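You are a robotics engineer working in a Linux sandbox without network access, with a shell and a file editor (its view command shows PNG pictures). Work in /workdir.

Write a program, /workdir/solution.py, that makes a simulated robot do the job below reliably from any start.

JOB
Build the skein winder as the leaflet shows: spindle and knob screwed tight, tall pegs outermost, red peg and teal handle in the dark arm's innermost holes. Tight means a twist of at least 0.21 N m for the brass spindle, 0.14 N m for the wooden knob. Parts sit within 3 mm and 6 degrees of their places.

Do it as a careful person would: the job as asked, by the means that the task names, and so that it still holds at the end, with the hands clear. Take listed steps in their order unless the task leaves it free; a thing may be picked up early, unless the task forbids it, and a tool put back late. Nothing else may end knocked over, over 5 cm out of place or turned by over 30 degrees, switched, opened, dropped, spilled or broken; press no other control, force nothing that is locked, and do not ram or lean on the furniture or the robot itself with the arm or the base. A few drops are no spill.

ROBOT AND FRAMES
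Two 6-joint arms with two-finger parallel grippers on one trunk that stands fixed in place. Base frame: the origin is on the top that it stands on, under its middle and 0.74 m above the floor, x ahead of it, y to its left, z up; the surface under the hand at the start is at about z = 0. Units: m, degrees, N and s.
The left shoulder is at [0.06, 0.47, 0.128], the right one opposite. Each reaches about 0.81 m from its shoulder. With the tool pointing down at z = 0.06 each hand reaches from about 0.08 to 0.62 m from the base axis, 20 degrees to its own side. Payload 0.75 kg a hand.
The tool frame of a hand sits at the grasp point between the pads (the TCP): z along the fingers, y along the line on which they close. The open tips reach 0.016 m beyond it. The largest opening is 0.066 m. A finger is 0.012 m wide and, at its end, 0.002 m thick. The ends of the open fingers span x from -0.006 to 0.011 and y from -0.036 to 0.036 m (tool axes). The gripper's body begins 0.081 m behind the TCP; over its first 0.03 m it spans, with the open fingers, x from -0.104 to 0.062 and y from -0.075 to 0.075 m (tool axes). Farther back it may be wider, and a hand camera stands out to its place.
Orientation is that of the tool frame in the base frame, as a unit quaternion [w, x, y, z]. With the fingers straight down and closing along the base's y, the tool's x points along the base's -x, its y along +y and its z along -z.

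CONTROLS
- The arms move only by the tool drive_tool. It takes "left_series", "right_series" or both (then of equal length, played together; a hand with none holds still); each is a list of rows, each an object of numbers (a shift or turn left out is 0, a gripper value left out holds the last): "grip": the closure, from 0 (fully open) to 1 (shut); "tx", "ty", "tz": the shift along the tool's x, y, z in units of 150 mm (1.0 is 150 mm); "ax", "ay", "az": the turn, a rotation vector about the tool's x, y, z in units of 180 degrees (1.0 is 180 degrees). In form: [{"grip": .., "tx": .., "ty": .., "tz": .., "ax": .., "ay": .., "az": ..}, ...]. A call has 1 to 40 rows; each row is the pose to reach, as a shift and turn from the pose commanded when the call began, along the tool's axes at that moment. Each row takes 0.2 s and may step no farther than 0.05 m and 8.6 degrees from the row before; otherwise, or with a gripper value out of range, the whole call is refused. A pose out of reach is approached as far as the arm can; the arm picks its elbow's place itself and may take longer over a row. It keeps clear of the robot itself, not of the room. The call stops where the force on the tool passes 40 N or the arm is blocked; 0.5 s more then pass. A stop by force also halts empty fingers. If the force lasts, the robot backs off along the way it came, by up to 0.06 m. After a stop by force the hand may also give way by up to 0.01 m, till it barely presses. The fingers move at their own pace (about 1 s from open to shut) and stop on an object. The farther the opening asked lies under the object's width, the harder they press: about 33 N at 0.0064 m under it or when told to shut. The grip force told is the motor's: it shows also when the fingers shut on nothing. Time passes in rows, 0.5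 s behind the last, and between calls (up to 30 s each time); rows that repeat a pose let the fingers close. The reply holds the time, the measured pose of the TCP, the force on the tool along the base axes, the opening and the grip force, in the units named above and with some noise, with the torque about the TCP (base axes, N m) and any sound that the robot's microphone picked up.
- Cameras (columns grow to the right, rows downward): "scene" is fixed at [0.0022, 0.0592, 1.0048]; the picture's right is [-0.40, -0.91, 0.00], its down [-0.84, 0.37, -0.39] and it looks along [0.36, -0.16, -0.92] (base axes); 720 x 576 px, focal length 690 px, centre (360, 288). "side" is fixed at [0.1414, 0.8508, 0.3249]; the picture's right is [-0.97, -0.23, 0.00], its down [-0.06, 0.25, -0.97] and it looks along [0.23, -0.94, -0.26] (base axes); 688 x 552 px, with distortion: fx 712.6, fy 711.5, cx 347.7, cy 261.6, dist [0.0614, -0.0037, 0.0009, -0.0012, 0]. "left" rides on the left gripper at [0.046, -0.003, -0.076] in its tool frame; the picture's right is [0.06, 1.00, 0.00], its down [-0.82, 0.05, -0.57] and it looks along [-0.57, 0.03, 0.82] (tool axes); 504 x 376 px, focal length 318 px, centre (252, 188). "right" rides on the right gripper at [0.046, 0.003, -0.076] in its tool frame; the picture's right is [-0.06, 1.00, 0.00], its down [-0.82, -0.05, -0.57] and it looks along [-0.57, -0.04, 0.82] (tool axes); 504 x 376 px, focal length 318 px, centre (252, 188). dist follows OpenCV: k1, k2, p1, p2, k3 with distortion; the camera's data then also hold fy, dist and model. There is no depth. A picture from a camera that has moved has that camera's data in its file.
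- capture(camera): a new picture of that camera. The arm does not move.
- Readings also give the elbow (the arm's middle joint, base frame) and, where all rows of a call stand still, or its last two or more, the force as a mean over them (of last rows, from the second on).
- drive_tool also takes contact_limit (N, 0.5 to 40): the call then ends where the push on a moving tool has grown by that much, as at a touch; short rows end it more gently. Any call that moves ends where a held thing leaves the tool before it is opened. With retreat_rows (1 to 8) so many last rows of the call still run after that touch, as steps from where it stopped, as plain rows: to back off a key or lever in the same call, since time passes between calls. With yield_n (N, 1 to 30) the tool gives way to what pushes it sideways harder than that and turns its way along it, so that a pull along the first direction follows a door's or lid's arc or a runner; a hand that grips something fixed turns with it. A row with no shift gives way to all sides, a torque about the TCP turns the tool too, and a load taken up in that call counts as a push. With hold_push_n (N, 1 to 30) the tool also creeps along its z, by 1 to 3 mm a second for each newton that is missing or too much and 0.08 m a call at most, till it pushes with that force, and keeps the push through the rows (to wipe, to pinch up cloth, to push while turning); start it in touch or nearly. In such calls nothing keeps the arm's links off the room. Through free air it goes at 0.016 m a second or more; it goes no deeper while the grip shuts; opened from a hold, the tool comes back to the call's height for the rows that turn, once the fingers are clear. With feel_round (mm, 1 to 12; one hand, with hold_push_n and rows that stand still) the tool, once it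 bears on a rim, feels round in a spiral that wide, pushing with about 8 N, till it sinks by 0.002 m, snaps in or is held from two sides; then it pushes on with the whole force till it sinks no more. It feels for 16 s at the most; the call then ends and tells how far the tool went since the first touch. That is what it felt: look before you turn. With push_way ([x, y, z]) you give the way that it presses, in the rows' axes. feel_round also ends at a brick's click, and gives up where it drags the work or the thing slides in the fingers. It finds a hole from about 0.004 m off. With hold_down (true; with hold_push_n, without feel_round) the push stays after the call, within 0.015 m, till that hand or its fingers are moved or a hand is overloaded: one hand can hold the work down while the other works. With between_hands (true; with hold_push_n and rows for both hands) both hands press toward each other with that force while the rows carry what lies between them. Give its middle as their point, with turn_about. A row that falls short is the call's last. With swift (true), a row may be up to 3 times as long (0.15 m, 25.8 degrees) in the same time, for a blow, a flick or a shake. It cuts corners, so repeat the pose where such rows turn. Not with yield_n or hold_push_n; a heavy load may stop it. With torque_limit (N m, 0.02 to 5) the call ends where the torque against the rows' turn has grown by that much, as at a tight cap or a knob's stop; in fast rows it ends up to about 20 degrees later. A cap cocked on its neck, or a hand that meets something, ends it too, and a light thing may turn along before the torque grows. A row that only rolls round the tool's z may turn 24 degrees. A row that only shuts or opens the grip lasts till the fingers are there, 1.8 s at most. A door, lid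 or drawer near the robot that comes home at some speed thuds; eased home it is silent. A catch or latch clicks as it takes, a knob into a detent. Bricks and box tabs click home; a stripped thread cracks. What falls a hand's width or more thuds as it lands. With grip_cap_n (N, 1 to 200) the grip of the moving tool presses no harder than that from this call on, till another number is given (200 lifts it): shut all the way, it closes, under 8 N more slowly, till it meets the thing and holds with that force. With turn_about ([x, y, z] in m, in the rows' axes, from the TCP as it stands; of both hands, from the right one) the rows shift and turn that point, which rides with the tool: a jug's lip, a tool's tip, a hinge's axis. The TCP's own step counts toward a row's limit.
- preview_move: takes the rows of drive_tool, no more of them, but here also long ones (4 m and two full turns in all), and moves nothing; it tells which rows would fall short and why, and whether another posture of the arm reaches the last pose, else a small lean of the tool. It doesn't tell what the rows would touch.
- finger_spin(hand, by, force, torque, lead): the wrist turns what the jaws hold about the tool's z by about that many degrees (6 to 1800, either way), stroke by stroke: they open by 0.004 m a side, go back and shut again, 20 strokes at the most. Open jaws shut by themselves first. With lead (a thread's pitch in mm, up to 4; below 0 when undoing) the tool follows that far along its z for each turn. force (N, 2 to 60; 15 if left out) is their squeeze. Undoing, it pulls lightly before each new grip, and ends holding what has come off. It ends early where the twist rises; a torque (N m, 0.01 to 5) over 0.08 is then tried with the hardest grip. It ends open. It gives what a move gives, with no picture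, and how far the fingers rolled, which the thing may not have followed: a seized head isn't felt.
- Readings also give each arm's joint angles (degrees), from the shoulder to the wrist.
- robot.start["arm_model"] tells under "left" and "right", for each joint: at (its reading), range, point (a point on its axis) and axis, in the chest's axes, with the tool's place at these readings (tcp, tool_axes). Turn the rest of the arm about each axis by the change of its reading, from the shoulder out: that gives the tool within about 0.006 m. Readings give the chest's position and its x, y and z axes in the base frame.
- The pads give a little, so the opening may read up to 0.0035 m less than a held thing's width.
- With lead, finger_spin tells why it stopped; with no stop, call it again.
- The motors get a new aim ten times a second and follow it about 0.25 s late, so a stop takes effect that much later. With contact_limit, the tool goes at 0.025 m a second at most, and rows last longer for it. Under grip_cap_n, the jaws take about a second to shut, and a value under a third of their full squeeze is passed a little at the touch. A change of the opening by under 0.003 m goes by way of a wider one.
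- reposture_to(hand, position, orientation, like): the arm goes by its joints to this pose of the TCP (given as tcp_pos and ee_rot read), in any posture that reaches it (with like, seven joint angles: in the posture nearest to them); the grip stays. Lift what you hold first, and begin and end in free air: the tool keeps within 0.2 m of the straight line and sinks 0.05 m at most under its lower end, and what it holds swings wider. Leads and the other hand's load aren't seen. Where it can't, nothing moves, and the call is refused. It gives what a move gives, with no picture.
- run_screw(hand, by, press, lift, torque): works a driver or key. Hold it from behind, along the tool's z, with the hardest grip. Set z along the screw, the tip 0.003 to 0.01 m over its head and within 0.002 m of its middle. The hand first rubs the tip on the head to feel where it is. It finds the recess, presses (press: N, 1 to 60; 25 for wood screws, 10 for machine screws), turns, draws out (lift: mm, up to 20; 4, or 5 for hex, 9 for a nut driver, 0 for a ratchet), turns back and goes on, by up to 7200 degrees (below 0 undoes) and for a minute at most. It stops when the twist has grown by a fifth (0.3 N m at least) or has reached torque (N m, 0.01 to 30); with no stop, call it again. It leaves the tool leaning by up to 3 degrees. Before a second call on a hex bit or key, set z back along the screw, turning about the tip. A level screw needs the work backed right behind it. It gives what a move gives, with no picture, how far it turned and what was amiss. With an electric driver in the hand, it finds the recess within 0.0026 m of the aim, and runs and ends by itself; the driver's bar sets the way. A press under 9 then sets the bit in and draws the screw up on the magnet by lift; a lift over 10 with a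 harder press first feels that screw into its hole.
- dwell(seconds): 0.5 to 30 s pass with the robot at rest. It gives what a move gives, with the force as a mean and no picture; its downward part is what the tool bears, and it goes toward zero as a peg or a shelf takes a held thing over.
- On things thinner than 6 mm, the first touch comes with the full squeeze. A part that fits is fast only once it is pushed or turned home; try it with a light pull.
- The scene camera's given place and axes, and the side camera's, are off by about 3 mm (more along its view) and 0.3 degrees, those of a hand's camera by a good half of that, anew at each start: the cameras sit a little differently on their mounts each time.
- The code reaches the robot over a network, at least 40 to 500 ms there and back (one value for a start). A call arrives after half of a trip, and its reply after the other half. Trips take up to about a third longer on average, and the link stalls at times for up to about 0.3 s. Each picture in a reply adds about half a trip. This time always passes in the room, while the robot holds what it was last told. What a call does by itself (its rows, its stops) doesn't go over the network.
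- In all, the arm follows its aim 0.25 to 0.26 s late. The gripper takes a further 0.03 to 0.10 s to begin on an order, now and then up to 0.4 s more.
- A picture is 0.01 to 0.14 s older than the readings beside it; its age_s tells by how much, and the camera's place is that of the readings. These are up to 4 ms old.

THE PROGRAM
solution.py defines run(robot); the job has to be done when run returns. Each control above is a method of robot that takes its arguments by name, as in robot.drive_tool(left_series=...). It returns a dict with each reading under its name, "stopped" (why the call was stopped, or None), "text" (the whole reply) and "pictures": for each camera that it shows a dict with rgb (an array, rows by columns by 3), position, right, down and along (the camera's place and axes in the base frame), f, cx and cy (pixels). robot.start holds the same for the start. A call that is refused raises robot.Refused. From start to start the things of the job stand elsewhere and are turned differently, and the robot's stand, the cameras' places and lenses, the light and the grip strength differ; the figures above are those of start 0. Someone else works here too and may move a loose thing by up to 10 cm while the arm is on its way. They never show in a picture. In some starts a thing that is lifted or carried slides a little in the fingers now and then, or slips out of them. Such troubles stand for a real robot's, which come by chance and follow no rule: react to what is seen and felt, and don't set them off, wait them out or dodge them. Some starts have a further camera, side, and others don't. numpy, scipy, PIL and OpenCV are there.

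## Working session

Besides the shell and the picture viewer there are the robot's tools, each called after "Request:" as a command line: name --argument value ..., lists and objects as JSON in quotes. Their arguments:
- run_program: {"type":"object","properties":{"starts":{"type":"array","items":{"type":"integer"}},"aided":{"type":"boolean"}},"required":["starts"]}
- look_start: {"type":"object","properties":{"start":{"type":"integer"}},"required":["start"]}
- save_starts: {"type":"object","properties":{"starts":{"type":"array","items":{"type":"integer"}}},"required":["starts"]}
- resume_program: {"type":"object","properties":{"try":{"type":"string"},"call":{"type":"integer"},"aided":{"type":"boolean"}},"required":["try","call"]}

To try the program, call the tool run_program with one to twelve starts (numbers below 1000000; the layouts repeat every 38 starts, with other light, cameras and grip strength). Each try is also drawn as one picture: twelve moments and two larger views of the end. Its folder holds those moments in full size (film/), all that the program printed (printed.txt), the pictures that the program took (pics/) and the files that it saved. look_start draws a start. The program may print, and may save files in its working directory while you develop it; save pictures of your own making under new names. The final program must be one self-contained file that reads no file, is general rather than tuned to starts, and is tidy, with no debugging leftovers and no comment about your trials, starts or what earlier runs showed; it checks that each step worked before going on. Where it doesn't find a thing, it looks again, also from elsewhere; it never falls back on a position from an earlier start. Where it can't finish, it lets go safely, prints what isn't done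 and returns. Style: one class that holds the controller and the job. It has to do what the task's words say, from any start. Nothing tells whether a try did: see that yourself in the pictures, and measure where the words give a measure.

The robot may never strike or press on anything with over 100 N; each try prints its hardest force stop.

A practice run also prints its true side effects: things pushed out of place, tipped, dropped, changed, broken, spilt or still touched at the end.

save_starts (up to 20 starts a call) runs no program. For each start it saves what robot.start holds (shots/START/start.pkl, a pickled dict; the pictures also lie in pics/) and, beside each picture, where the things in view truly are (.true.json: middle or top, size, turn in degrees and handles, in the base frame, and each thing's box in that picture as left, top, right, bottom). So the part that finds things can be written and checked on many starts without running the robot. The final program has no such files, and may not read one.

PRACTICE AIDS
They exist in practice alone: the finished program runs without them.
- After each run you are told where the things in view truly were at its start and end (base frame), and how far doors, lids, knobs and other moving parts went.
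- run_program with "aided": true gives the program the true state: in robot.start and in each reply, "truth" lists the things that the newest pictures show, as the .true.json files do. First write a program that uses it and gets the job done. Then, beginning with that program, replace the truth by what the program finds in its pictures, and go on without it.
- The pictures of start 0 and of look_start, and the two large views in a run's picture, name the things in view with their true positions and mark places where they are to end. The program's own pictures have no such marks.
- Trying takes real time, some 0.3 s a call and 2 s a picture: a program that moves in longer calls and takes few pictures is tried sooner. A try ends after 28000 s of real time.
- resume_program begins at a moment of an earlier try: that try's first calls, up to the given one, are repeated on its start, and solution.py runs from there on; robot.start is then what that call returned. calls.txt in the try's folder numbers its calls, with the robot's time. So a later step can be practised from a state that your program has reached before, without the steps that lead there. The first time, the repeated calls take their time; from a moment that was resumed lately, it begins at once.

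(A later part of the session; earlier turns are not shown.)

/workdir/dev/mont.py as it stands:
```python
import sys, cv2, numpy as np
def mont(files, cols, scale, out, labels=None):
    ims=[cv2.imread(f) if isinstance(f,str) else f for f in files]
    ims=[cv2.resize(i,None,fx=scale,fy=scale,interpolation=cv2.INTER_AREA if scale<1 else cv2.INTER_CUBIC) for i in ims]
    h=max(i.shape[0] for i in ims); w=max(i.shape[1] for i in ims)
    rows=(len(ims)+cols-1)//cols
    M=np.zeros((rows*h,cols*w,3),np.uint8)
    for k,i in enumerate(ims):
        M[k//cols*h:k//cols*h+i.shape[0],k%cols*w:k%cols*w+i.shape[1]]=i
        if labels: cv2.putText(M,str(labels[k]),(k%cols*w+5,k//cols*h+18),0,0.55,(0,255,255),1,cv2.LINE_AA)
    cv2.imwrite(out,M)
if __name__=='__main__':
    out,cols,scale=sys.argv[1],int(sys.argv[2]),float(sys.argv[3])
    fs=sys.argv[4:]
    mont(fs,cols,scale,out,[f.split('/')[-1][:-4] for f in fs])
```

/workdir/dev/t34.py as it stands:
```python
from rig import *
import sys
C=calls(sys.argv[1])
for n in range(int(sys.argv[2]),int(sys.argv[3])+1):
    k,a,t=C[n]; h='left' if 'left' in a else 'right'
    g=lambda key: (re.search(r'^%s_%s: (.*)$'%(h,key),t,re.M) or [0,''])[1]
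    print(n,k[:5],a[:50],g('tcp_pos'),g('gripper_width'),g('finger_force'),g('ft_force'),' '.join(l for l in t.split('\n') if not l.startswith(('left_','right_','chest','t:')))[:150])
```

```bash
cd /workdir/dev; for s in 153 163 167 168 186; do sed -n '/PART dark arm/,/DONE dark arm/p' ../runs/044_start$s/log.txt | grep -v -E 'LOOK| settle' | sed -E 's/ +/ /g; s/ \. / /; s/hover/H/; s/sunk/S/; s/seen/L/' | tr '\n' '|'; echo; echo; done
```

```text
409 PART dark arm l 0 z19 g16 c0.8 |430 H 0.3 0.5 z26.1 r-0 -0 -0 P-7|452 S 0.9 1.3 z11.6 r-1 -0 0 P7|454 L 1.1 1.2 z11.4 r-1 -0 0 P3|460 S 0.5 -0.3 z-0.2 r-1 -0 0 P7|464 L -4.4 2.4 z-0.4 r0 -0 -7 P1|474 S 2.8 -1.3 z-0.0 r1 -1 0 P9|477 L -4.2 3.0 z-0.2 r0 -0 -5 P-0|483 H 4.0 -0.3 z31.7 r-0 -1 11 P-2|513 S 0.2 1.8 z16.1 r-2 0 -0 P9|517 L 0.5 0.3 z15.8 r-0 -1 -10 P2|524 S 0.8 0.1 z15.8 r1 -1 0 P9|527 L 0.5 -0.1 z15.7 r0 -1 -9 P1|539 S 0.5 0.6 z15.4 r1 -1 0 P11|543 L -0.2 -0.2 z15.6 r1 -1 -7 P2|550 H 0.3 1.4 z35.3 r0 -0 -0 P-1|582 S 0.6 0.8 z-0.0 r-1 1 1 P11|584 L 0.3 0.1 z0.2 r0 2 -0 P2|590 released 0.4 -0.0 z-0.1 r-0 -1 -0 P-7|590 DONE dark arm t=997|

445 PART dark arm l 0 z19 g16 c2.2 |472 H -2.3 1.1 z32.8 r-1 -1 -0 P-1|496 S -1.1 -0.5 z5.0 r0 -1 -0 P7|498 L -2.3 -0.3 z12.4 r-0 13 4 P3|508 S -2.2 0.1 z11.9 r-0 13 -0 P8|510 L -1.8 0.2 z12.1 r-1 14 1 P2|519 S -1.4 -0.1 z12.0 r-1 14 -1 P8|522 L -1.8 0.1 z12.2 r-1 14 2 P2|529 H -1.7 0.3 z34.1 r-1 2 -1 P-1|557 S -0.7 -0.6 z5.8 r1 1 -1 P10|562 L -1.1 -0.4 z11.6 r2 13 3 P2|573 S 0.2 2.2 z11.6 r2 13 -1 P10|577 L -1.0 1.2 z11.3 r-0 11 1 P2|589 S 0.1 0.4 z11.0 r-1 11 -0 P12|593 L -1.1 0.2 z11.6 r0 12 2 P2|599 H -3.2 0.4 z30.6 r-1 2 -1 P-7|631 S 0.7 -0.3 z1.8 r-0 2 -1 P10|633 L 0.3 -0.3 z2.2 r1 2 0 P3|638 released 0.6 -0.1 z-0.4 r-0 -1 -0 P-7|638 DONE dark arm t=873|

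428 PART dark arm l 0 z19 g16 c1.6 |456 H 0.7 -1.0 z35.6 r1 1 -0 P-1|495 S -0.2 0.4 z-1.1 r-0 0 -1 P8|497 L 5.5 4.1 z0.3 r0 -0 6 P2|506 S 1.3 -0.7 z0.1 r-0 -1 -1 P7|508 L 4.8 2.9 z-0.3 r0 -0 5 P3|518 S -5.3 -0.8 z-0.6 r0 1 -0 P9|520 L 5.3 3.0 z-0.6 r0 0 5 P3|526 H -15.8 0.6 z30.6 r0 -1 -4 P-2|561 S -0.9 1.3 z4.6 r-2 -1 -1 P10|564 L 6.2 2.8 z4.6 r-4 -4 1 P3|576 S 0.3 -0.8 z4.5 r-5 -4 -1 P9|579 L -0.2 -0.7 z4.5 r-2 -5 -0 P2|584 released -0.1 0.0 z-0.2 r0 1 0 P-6|584 DONE dark arm t=800|

505 PART dark arm l 0 z19 g16 c0.9 |523 H -0.7 0.5 z28.9 r-1 -1 -0 P-2|547 S 0.5 -0.5 z10.3 r0 -1 -1 P6|549 L 0.2 -0.1 z11.3 r1 1 -0 P2|550 S 0.4 -0.4 z11.1 r1 1 -1 P7|553 L 0.0 -0.2 z11.3 r0 4 0 P3|557 S -0.2 0.1 z7.2 r0 4 0 P11|560 L -0.8 0.2 z10.9 r-0 10 1 P3|566 H 0.8 -0.6 z34.6 r-1 -0 0 P-1|608 S 0.1 -1.2 z7.2 r0 -1 -1 P9|611 L -0.4 -0.0 z10.0 r2 9 1 P3|619 S 0.1 0.3 z9.8 r2 9 -0 P11|622 L -0.3 0.0 z9.7 r2 9 1 P3|634 S -0.3 -0.1 z9.7 r2 9 0 P12|637 L -0.3 0.0 z9.8 r2 9 1 P2|645 H -1.5 0.9 z29.5 r-1 1 -1 P-7|679 S 0.7 0.0 z3.5 r-0 0 -0 P11|683 L 0.0 0.1 z5.5 r1 6 0 P0|693 S 0.3 -0.0 z5.1 r1 6 -1 P11|696 L -0.3 -0.9 z4.5 r2 6 1 P2|701 released 0.2 -0.3 z0.2 r-0 -1 0 P-6|701 DONE dark arm t=1025|

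598 PART dark arm l 0 z19 g16 c1.3 |619 H 0.3 0.6 z35.3 r1 1 -0 P-1|649 S -0.2 0.4 z8.1 r-0 1 -0 P5|651 L 0.3 0.9 z11.5 r0 -5 2 P3|657 S -0.1 0.1 z8.1 r0 -5 -1 P8|660 L -0.3 -0.2 z7.4 r0 -5 -0 P2|662 S -0.1 -0.4 z5.9 r1 -5 -0 P8|666 L -0.3 -0.1 z5.5 r0 -5 -0 P2|671 H 0.9 1.1 z35.1 r1 -0 0 P-1|700 S 0.6 0.3 z7.2 r-2 1 -0 P10|703 L 1.2 0.7 z18.3 r-2 -19 4 P2|708 H 1.7 1.0 z33.9 r1 -1 -0 P-1|735 S 0.0 -0.5 z-0.0 r-1 -0 -0 P9|737 L -0.6 0.1 z0.1 r-1 -0 0 P3|744 released -0.5 0.1 z-0.2 r0 1 0 P-1|744 DONE dark arm t=888|
```

```bash
cd /workdir/dev; grep -h "steady " ../runs/044*/log.txt | grep -v NONE | sed -E 's/.* g([0-9]+) .*/\1/' | sort -n | tr '\n' ' '; echo; python3 t34.py 044_start169 362 373 | cut -c1-220; W=110 ./sm 044_start169 1150 1335;  grep -E "^(11[89][0-9]|12[0-4][0-9]) " ../runs/044_start169/truth.log | grep -o -E "^[0-9]+|tall peg:\[[^]]*\]" | paste -sd' ' | sed -E 's/ ([0-9]+) tall/\n\1 tall/g' | cut -c1-190 | awk 'NR%2' | head -30
```

```text
36 37 39 40 41 42 43 44 44 44 45 47 48 49 50 50 52 52 53 54 54 54 55 56 56 56 58 59 60 61 63 63 64 64 65 65 66 68 68 68 70 70 70 70 70 70 70 70 70 70 70 70 70 70 70 70 70 70 70 70 70 70 70 70 70 70 70 70 70 70 70 70 70 
362 drive {'left_series': 2} [0.2395, -0.0591, 0.0396] 0.0254 30.4 [-3.8, 7.1, 16.2] left joints allow a turn about the tool's z of: [280.0, -60.0] 
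363 drive {'left_series': 2} [0.2395, -0.0591, 0.0396] 0.0254 30.9 [-2.4, 2.0, 22.8] left joints allow a turn about the tool's z of: [280.0, -60.0] 
364 drive {'left_series': 7} [0.2386, -0.0591, 0.0396] 0.025 30.4 [0.1, -6.1, 23.4] left joints allow a turn about the tool's z of: [280.0, -70.0] 
365 drive {'left_series': 7} [0.2374, -0.059, 0.0394] 0.0243 31.4 [-3.3, 1.0, 22.1] left joints allow a turn about the tool's z of: [270.0, -70.0] 
366 drive {'left_series': 7} [0.2363, -0.0589, 0.0392] 0.0237 31.0 [-2.7, 0.0, 22.0] left joints allow a turn about the tool's z of: [270.0, -70.0] 
367 drive {'left_series': 7} [0.2354, -0.0592, 0.039] 0.0231 30.9 [-3.1, 2.8, 21.5] left joints allow a turn about the tool's z of: [270.0, -80.0] 
368 drive {'left_series': 7} [0.234, -0.059, 0.0386] 0.022 30.7 [-3.4, 0.2, 22.8] left joints allow a turn about the tool's z of: [260.0, -80.0] 
369 drive {'left_series': 1} [0.234, -0.059, 0.0385] 0.022 31.0 [-7.5, 13.0, 21.8] left joints allow a turn about the tool's z of: [260.0, -80.0] 
370 drive {'left_series': 7} [0.2328, -0.0582, 0.0383] 0.0208 30.7 [-8.7, 16.4, 22.5] left joints allow a turn about the tool's z of: [260.0, -90.0] 
371 drive {'left_series': 7} [0.2319, -0.0578, 0.0381] 0.0203 30.6 [-3.8, 2.7, 27.4] left joints allow a turn about the tool's z of: [250.0, -90.0] 
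372 drive {'left_series': 7} [0.2315, -0.0577, 0.0382] 0.0193 31.2 [-5.7, 4.6, 28.0] left joints allow a turn about the tool's z of: [250.0, -90.0] 
373 drive {'left_series': 2} [0.2328, -0.0594, 0.036] 0.0382 0.1 [-4.1, 6.8, 22.0] left joints allow a turn about the tool's z of: [250.0, -90.0] 
== /workdir/runs/044_start169/
1180 S -1.1 -0.5 z0.6 r-0 0 -0 P0 | 1181 L -0.9 -0.1 z2.1 r-1 1 -0 P0 | 1184 released -0.2 0.2 z1.9 r1 -0 -0 P-9 | 1194 stir 0.010  | 1196 CALM 1 11 | 1196 DONE tall peg 3 t=1846 | 
1196 PART tall peg 4 r 0 z100 g16 c0.0  | 1219 steady l ta1 0 c1.5 g70 r60 l0  | 1222 SETBACK the tall peg 1 is not where it was  | 1226 stir 0.010  | 1232 stir 0.009  | 1240 inspected tall peg 1 [False, True] -0.1 1.1 z3.9 r-9 2 0 P-9 | 
1244 PART tall peg 4 r held c0.4  | 1245 steady l pam -75 c1.5 g70 r34 l25  | 1257 pressed d2.8 P7.4  | 1263 H -0.9 1.5 z20.8 r2 1 0 P-7 | 1285 S -1.0 -0.6 z1.5 r-0 0 0 P1 | 1286 L -0.2 -0.4 z1.3 r0 0 0 P1 | 1289 released 0.9 0.0 z2.4 r0 -1 -0 P-8 | 1298 stir 0.019  | 1300 CALM 1 9 | 1300 DONE tall peg 4 t=2022 | 1300 steady l ta1 0 c1.4 g70 r60 l0  | 1315 pressed d11.6 P5.9  | 1317 upright [ 5.3 -14.8]  | 1326 stir 0.012  | 1331 inspected tall peg 1 [True, True] -0.1 -0.2 z0.3 r0 0 -0 P-8 | 1334 stir 0.009  | 
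1180 tall peg:[(369, 26, 101, 93.0, 5), (134, -105, 99, -61.0, 6), (475, -339, 57, -87.0, 0), (193, 78, 93, -63.0, 8)]
1188 tall peg:[(370, 26, 99, 92.0, 4), (134, -105, 101, -61.0, 4), (475, -339, 57, -87.0, 0), (183, 85, 92, -76.0, 14)]
1190 tall peg:[(372, 23, 99, 93.0, 0), (136, -109, 99, -61.0, 0), (475, -339, 57, -87.0, 0), (184, 82, 102, -76.0, 11)]
1216 tall peg:[(372, 23, 99, 93.0, 0), (136, -109, 99, -61.0, 0), (476, -339, 91, -87.0, 0), (184, 82, 102, -76.0, 11)]
1218 tall peg:[(372, 23, 99, 93.0, 0), (136, -109, 99, -61.0, 0), (256, -445, 219, -107.0, 1), (184, 82, 102, -76.0, 11)]
1220 tall peg:[(372, 23, 99, 93.0, 0), (136, -109, 99, -61.0, 0), (255, -440, 220, -106.0, 0), (184, 82, 102, -76.0, 11)]
1225 tall peg:[(372, 23, 99, 93.0, 0), (136, -109, 99, -61.0, 0), (256, -439, 221, -106.0, 0), (184, 82, 102, -76.0, 11)]
```

```bash
cd /workdir/dev; python3 mont.py /tmp/m.png 3 0.8 ../runs/044_start167/o_0456*.jpg ../runs/044_start167/o_0497*.jpg ../runs/044_start153/o_0464*.jpg ../runs/044_start164/o_098[3-6]*.jpg ../runs/044_start169/o_122[0-2]*.jpg ../runs/044_start169/o_123[5-9]*.jpg ../runs/044_start169/o_1240*.jpg; grep -E "^(456|497) LOOK" ../runs/044_start167/log.txt;  grep -E "^(98[0-9]) LOOK" ../runs/044_start164/log.txt; grep -E "^(12[1-4][0-9]) LOOK" ../runs/044_start169/log.txt
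```

```text
456 LOOK left [ 0.1  0.5 -0.2] dam:0.85/0/c9 pam:0.79/1/c6 fot:0.87/0/c3
497 LOOK left [-0.2  0.3  0.1] dam:0.77/169/c10 pam:0.80/2/c4 spe:0.96/3/c4 fot:0.94/134/c3
980 LOOK scene [ 0.2 -0.1  0. ] bod:0.76/1/c10 pam:0.91/1/c10 dam:0.80/1/c8 crt:0.81/1/c8 ta2:0.81/1/c10 fot:0.83/2/c8 ta1:0.83/6/c10 ta4:0.83/1/c10 reg:0.85/2/c8 hae:0.74/5/c10 knb:0.84/2/c10 ta3:0.83/6/c10
986 LOOK left [-0.2 -0.  -0. ] dam:0.91/0/c10 ta2!:0.33/11/c10 pam:0.98/2/c10 knb:0.69/3/c10 crt:0.76/4/c7 ser?:0.99/10/c4 fot?:0.79/2/c3
1216 LOOK right [ 0.2  0.1 -0.3] ta4:0.78/1/c10 bod:0.65/0/c0
1217 LOOK scene [0.1 0.1 0. ] bod:0.79/2/c10 pam:0.85/6/c10 dam:0.82/1/c7 fot:0.77/2/c8 crt:0.87/4/c6 ta1!:0.42/4/c10 ta2:0.78/0/c10 hae:0.88/1/c9 ta3:0.85/1/c10 knb:0.92/2/c10 ta4:0.93/1/c10
1222 LOOK left [0.3 0.6 0.1] ta1!:0.51/649/c10 pam:0.86/0/c10 dam:0.86/7/c10 crt:0.76/3/c10
1233 LOOK scene [ 0.  -0.1 -0. ] bod:0.79/2/c10 pam:0.86/5/c10 dam:0.82/1/c7 fot:0.77/1/c8 crt:0.87/1/c6 hae:0.88/1/c9 ta1:0.48/5/c10 ta2:0.79/0/c10 ta3:0.58/0/c10 knb:0.91/1/c10 reg:0.83/1/c9 ta4:0.95/1/c10
1237 LOOK left [-0.3  0.5 -0.1] pam:0.90/3/c10 dam:0.83/5/c10 ta1!:0.60/33/c10 knb:0.63/8/c9 ta3:0.81/14/c10 fot:0.92/2/c7 bod:0.96/1/c7 spe:1.03/2/c8 ser:0.79/6/c4 crt?:0.76/2/c4
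1240 LOOK left [ 0.4  0.8 -0.3] dam:0.74/5/c9 pam:0.87/2/c10 ta1:0.70/13/c10 fot:0.82/5/c7 bod:0.89/2/c10 crt:0.83/4/c6 ta2:0.83/2/c10 knb:0.72/5/c9 ser?:0.98/87/c4 ta3:0.82/4/c10 reg:0.85/1/c9 spe?:1.20/2/c4
1245 LOOK scene [-0.1  0.2 -0.1] bod:0.78/2/c10 pam:0.83/5/c10 dam:0.82/1/c7 fot:0.78/1/c8 crt:0.86/1/c6 ta3:0.83/8/c10 hae:0.88/1/c9 ta1:0.81/5/c10 ta2:0.81/1/c10 reg:0.83/1/c9 knb:0.90/1/c10 ta4:0.94/1/c10
1249 LOOK left [ 0.5  0.4 -0.3] pam:0.83/0/c7 dam:0.88/5/c10 fot:0.92/3/c9 ta1:0.94/3/c10 knb:0.73/3/c10
```

View /tmp/m.png

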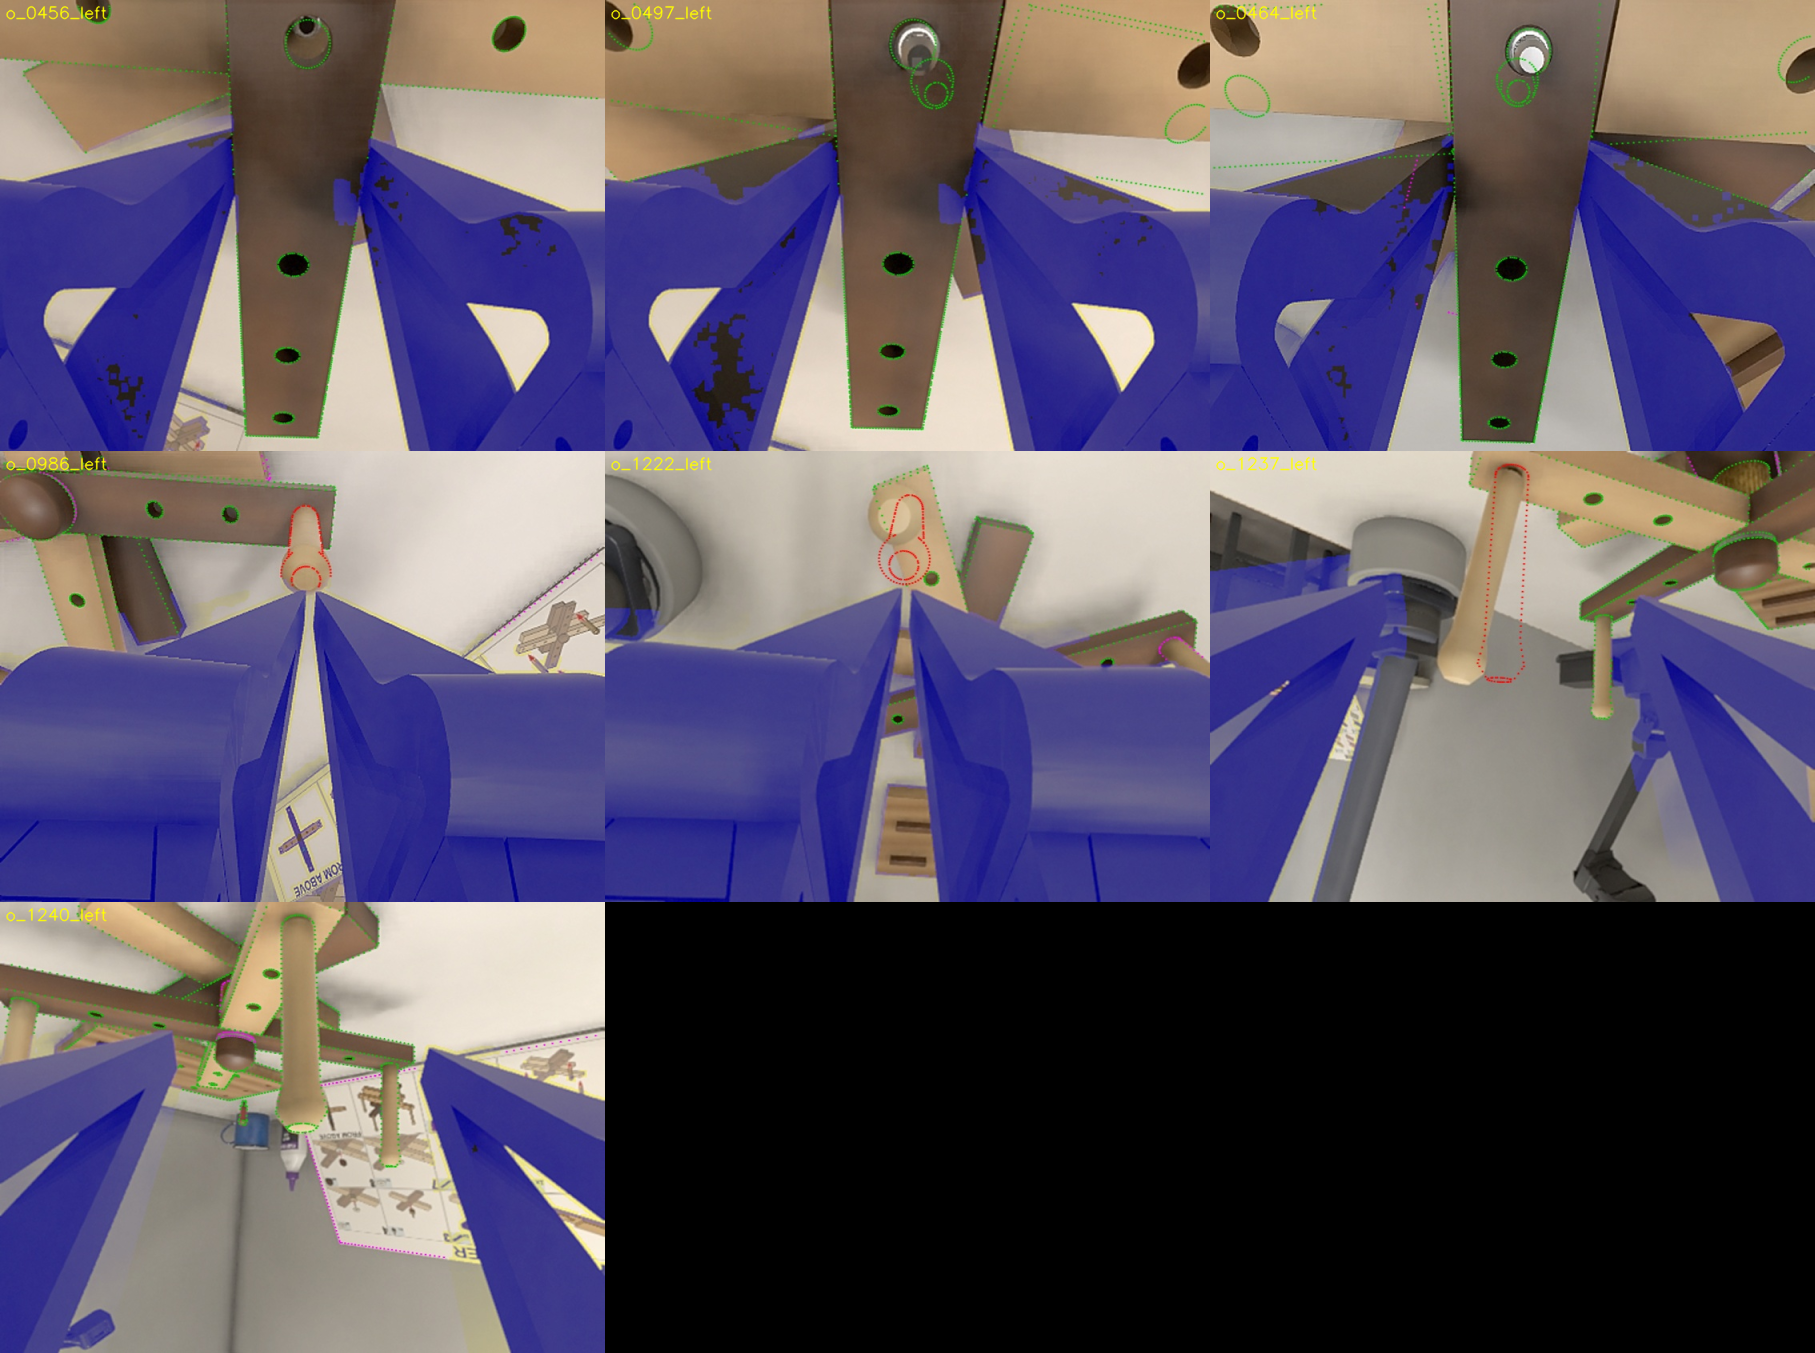

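```bash
cd /workdir/dev; grep -E "^(464|477) LOOK" ../runs/044_start153/log.txt; for d in ../runs/044*; do grep " tight " $d/log.txt | sed -E 's/\/[0-9.-]+//g; s/ +/ /g; s/0\././g' | cut -c1-150; done
```

```text
464 LOOK left [-0.2  0.2 -0.2] dam:0.88/1/c10 pam:0.80/1/c10 spe:0.80/2/c4 crt:0.92/93/c10 fot?:0.05/1/c0
477 LOOK left [-0.5 -0.1 -0.3] dam:0.86/31/c10 pam:0.81/4/c10 spe:0.79/3/c4 crt:0.77/72/c10 fot?:0.02/0/c0
288 . tight .22 .23 .28 .23 .14 .12 .25 .30 .36 .40 
884 . tight .18 .25 .28 .25 .41 .34 
332 . tight .15 .09 .13 .19 .25 .37 .42 
802 . tight .06 .16 .17 .21 .26 .31 
271 . tight .20 .30 .38 .45 
721 . tight .08 .20 .23 .23 .26 .28 
366 . tight .12 .26 .25 .35 .24 .08 .14 .20 .25 .32 .40 .46 
800 . tight .25 .20 .29 .29 
299 . tight .11 .16 .22 .18 .10 .10 .20 .14 .15 .22 .40 .42 
874 . tight .15 .26 .26 
304 . tight .21 .26 .24 .21 .23 .33 .32 .29 .45 .41 
795 . tight .30 .31 
396 . tight .25 .31 .40 .40 
798 . tight .03 .19 .28 .29 
288 . tight .21 .30 .22 .18 .16 -.05 .20 .38 .33 
909 . tight .05 .13 .12 .13 .24 .32 .29 
355 . tight .21 .24 .27 .37 .38 
956 . tight .08 .11 .18 .18 .21 .24 .26 .30 
431 . tight .15 .13 .06 .21 .23 .23 .25 .03 .14 .28 .17 .41 .54 
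892 . tight .23 .27 .28 
452 . tight .20 .26 .26 .21 .26 .26 .30 .12 .21 .24 .10 .35 .50 
1051 . tight .30 .31 
386 . tight .30 .41 .45 
1004 . tight .20 .28 .27 
```

```bash
cd /workdir; ls; ls dev | head -80; wc -l src/*.py dev/final.py
```

```text
dev
pics
runs
shots
solution.py
src
start0
__pycache__
a.txt
b.txt
ba_006_start0.pkl
ba_006_start4.pkl
base0.py
cal1.py
cal2.py
cal3.py
cal4.py
cal5.py
cal6.py
cal7.py
cal8.py
cl.py
col.py
dbg.py
e1.py
e10.py
e11.py
e12.py
e13.py
e14.py
e2.py
e3.py
e4.py
e5.py
e6.py
e7.py
e8.py
e9.py
ed.py
fell.py
fin.py
final.py
geo.py
harness.py
jt.py
lay.py
lay2.py
lg
m0.png
m18.png
m27.png
m36.png
m9.png
mk.py
mont.py
near.py
o1.txt
o2.txt
ortho.py
p1.py
p2.py
p3.py
pg
plot.py
rig.py
sm
sol.py
src_bak1
src_bak2
src_bak3
src_bak4
src_bak5
src_bak6
src_bak7
src_bak8
t1.py
t10.py
t11.py
t12.py
t13.py
t14.py
t15.py
t16.py
t17.py
t18.py
t19.py
t2.py
   474 src/a_head.py
   320 src/b_est.py
   219 src/c_find.py
   280 src/d_move.py
   541 src/e_skill.py
   393 src/f_job.py
  2198 dev/final.py
  4425 total
```

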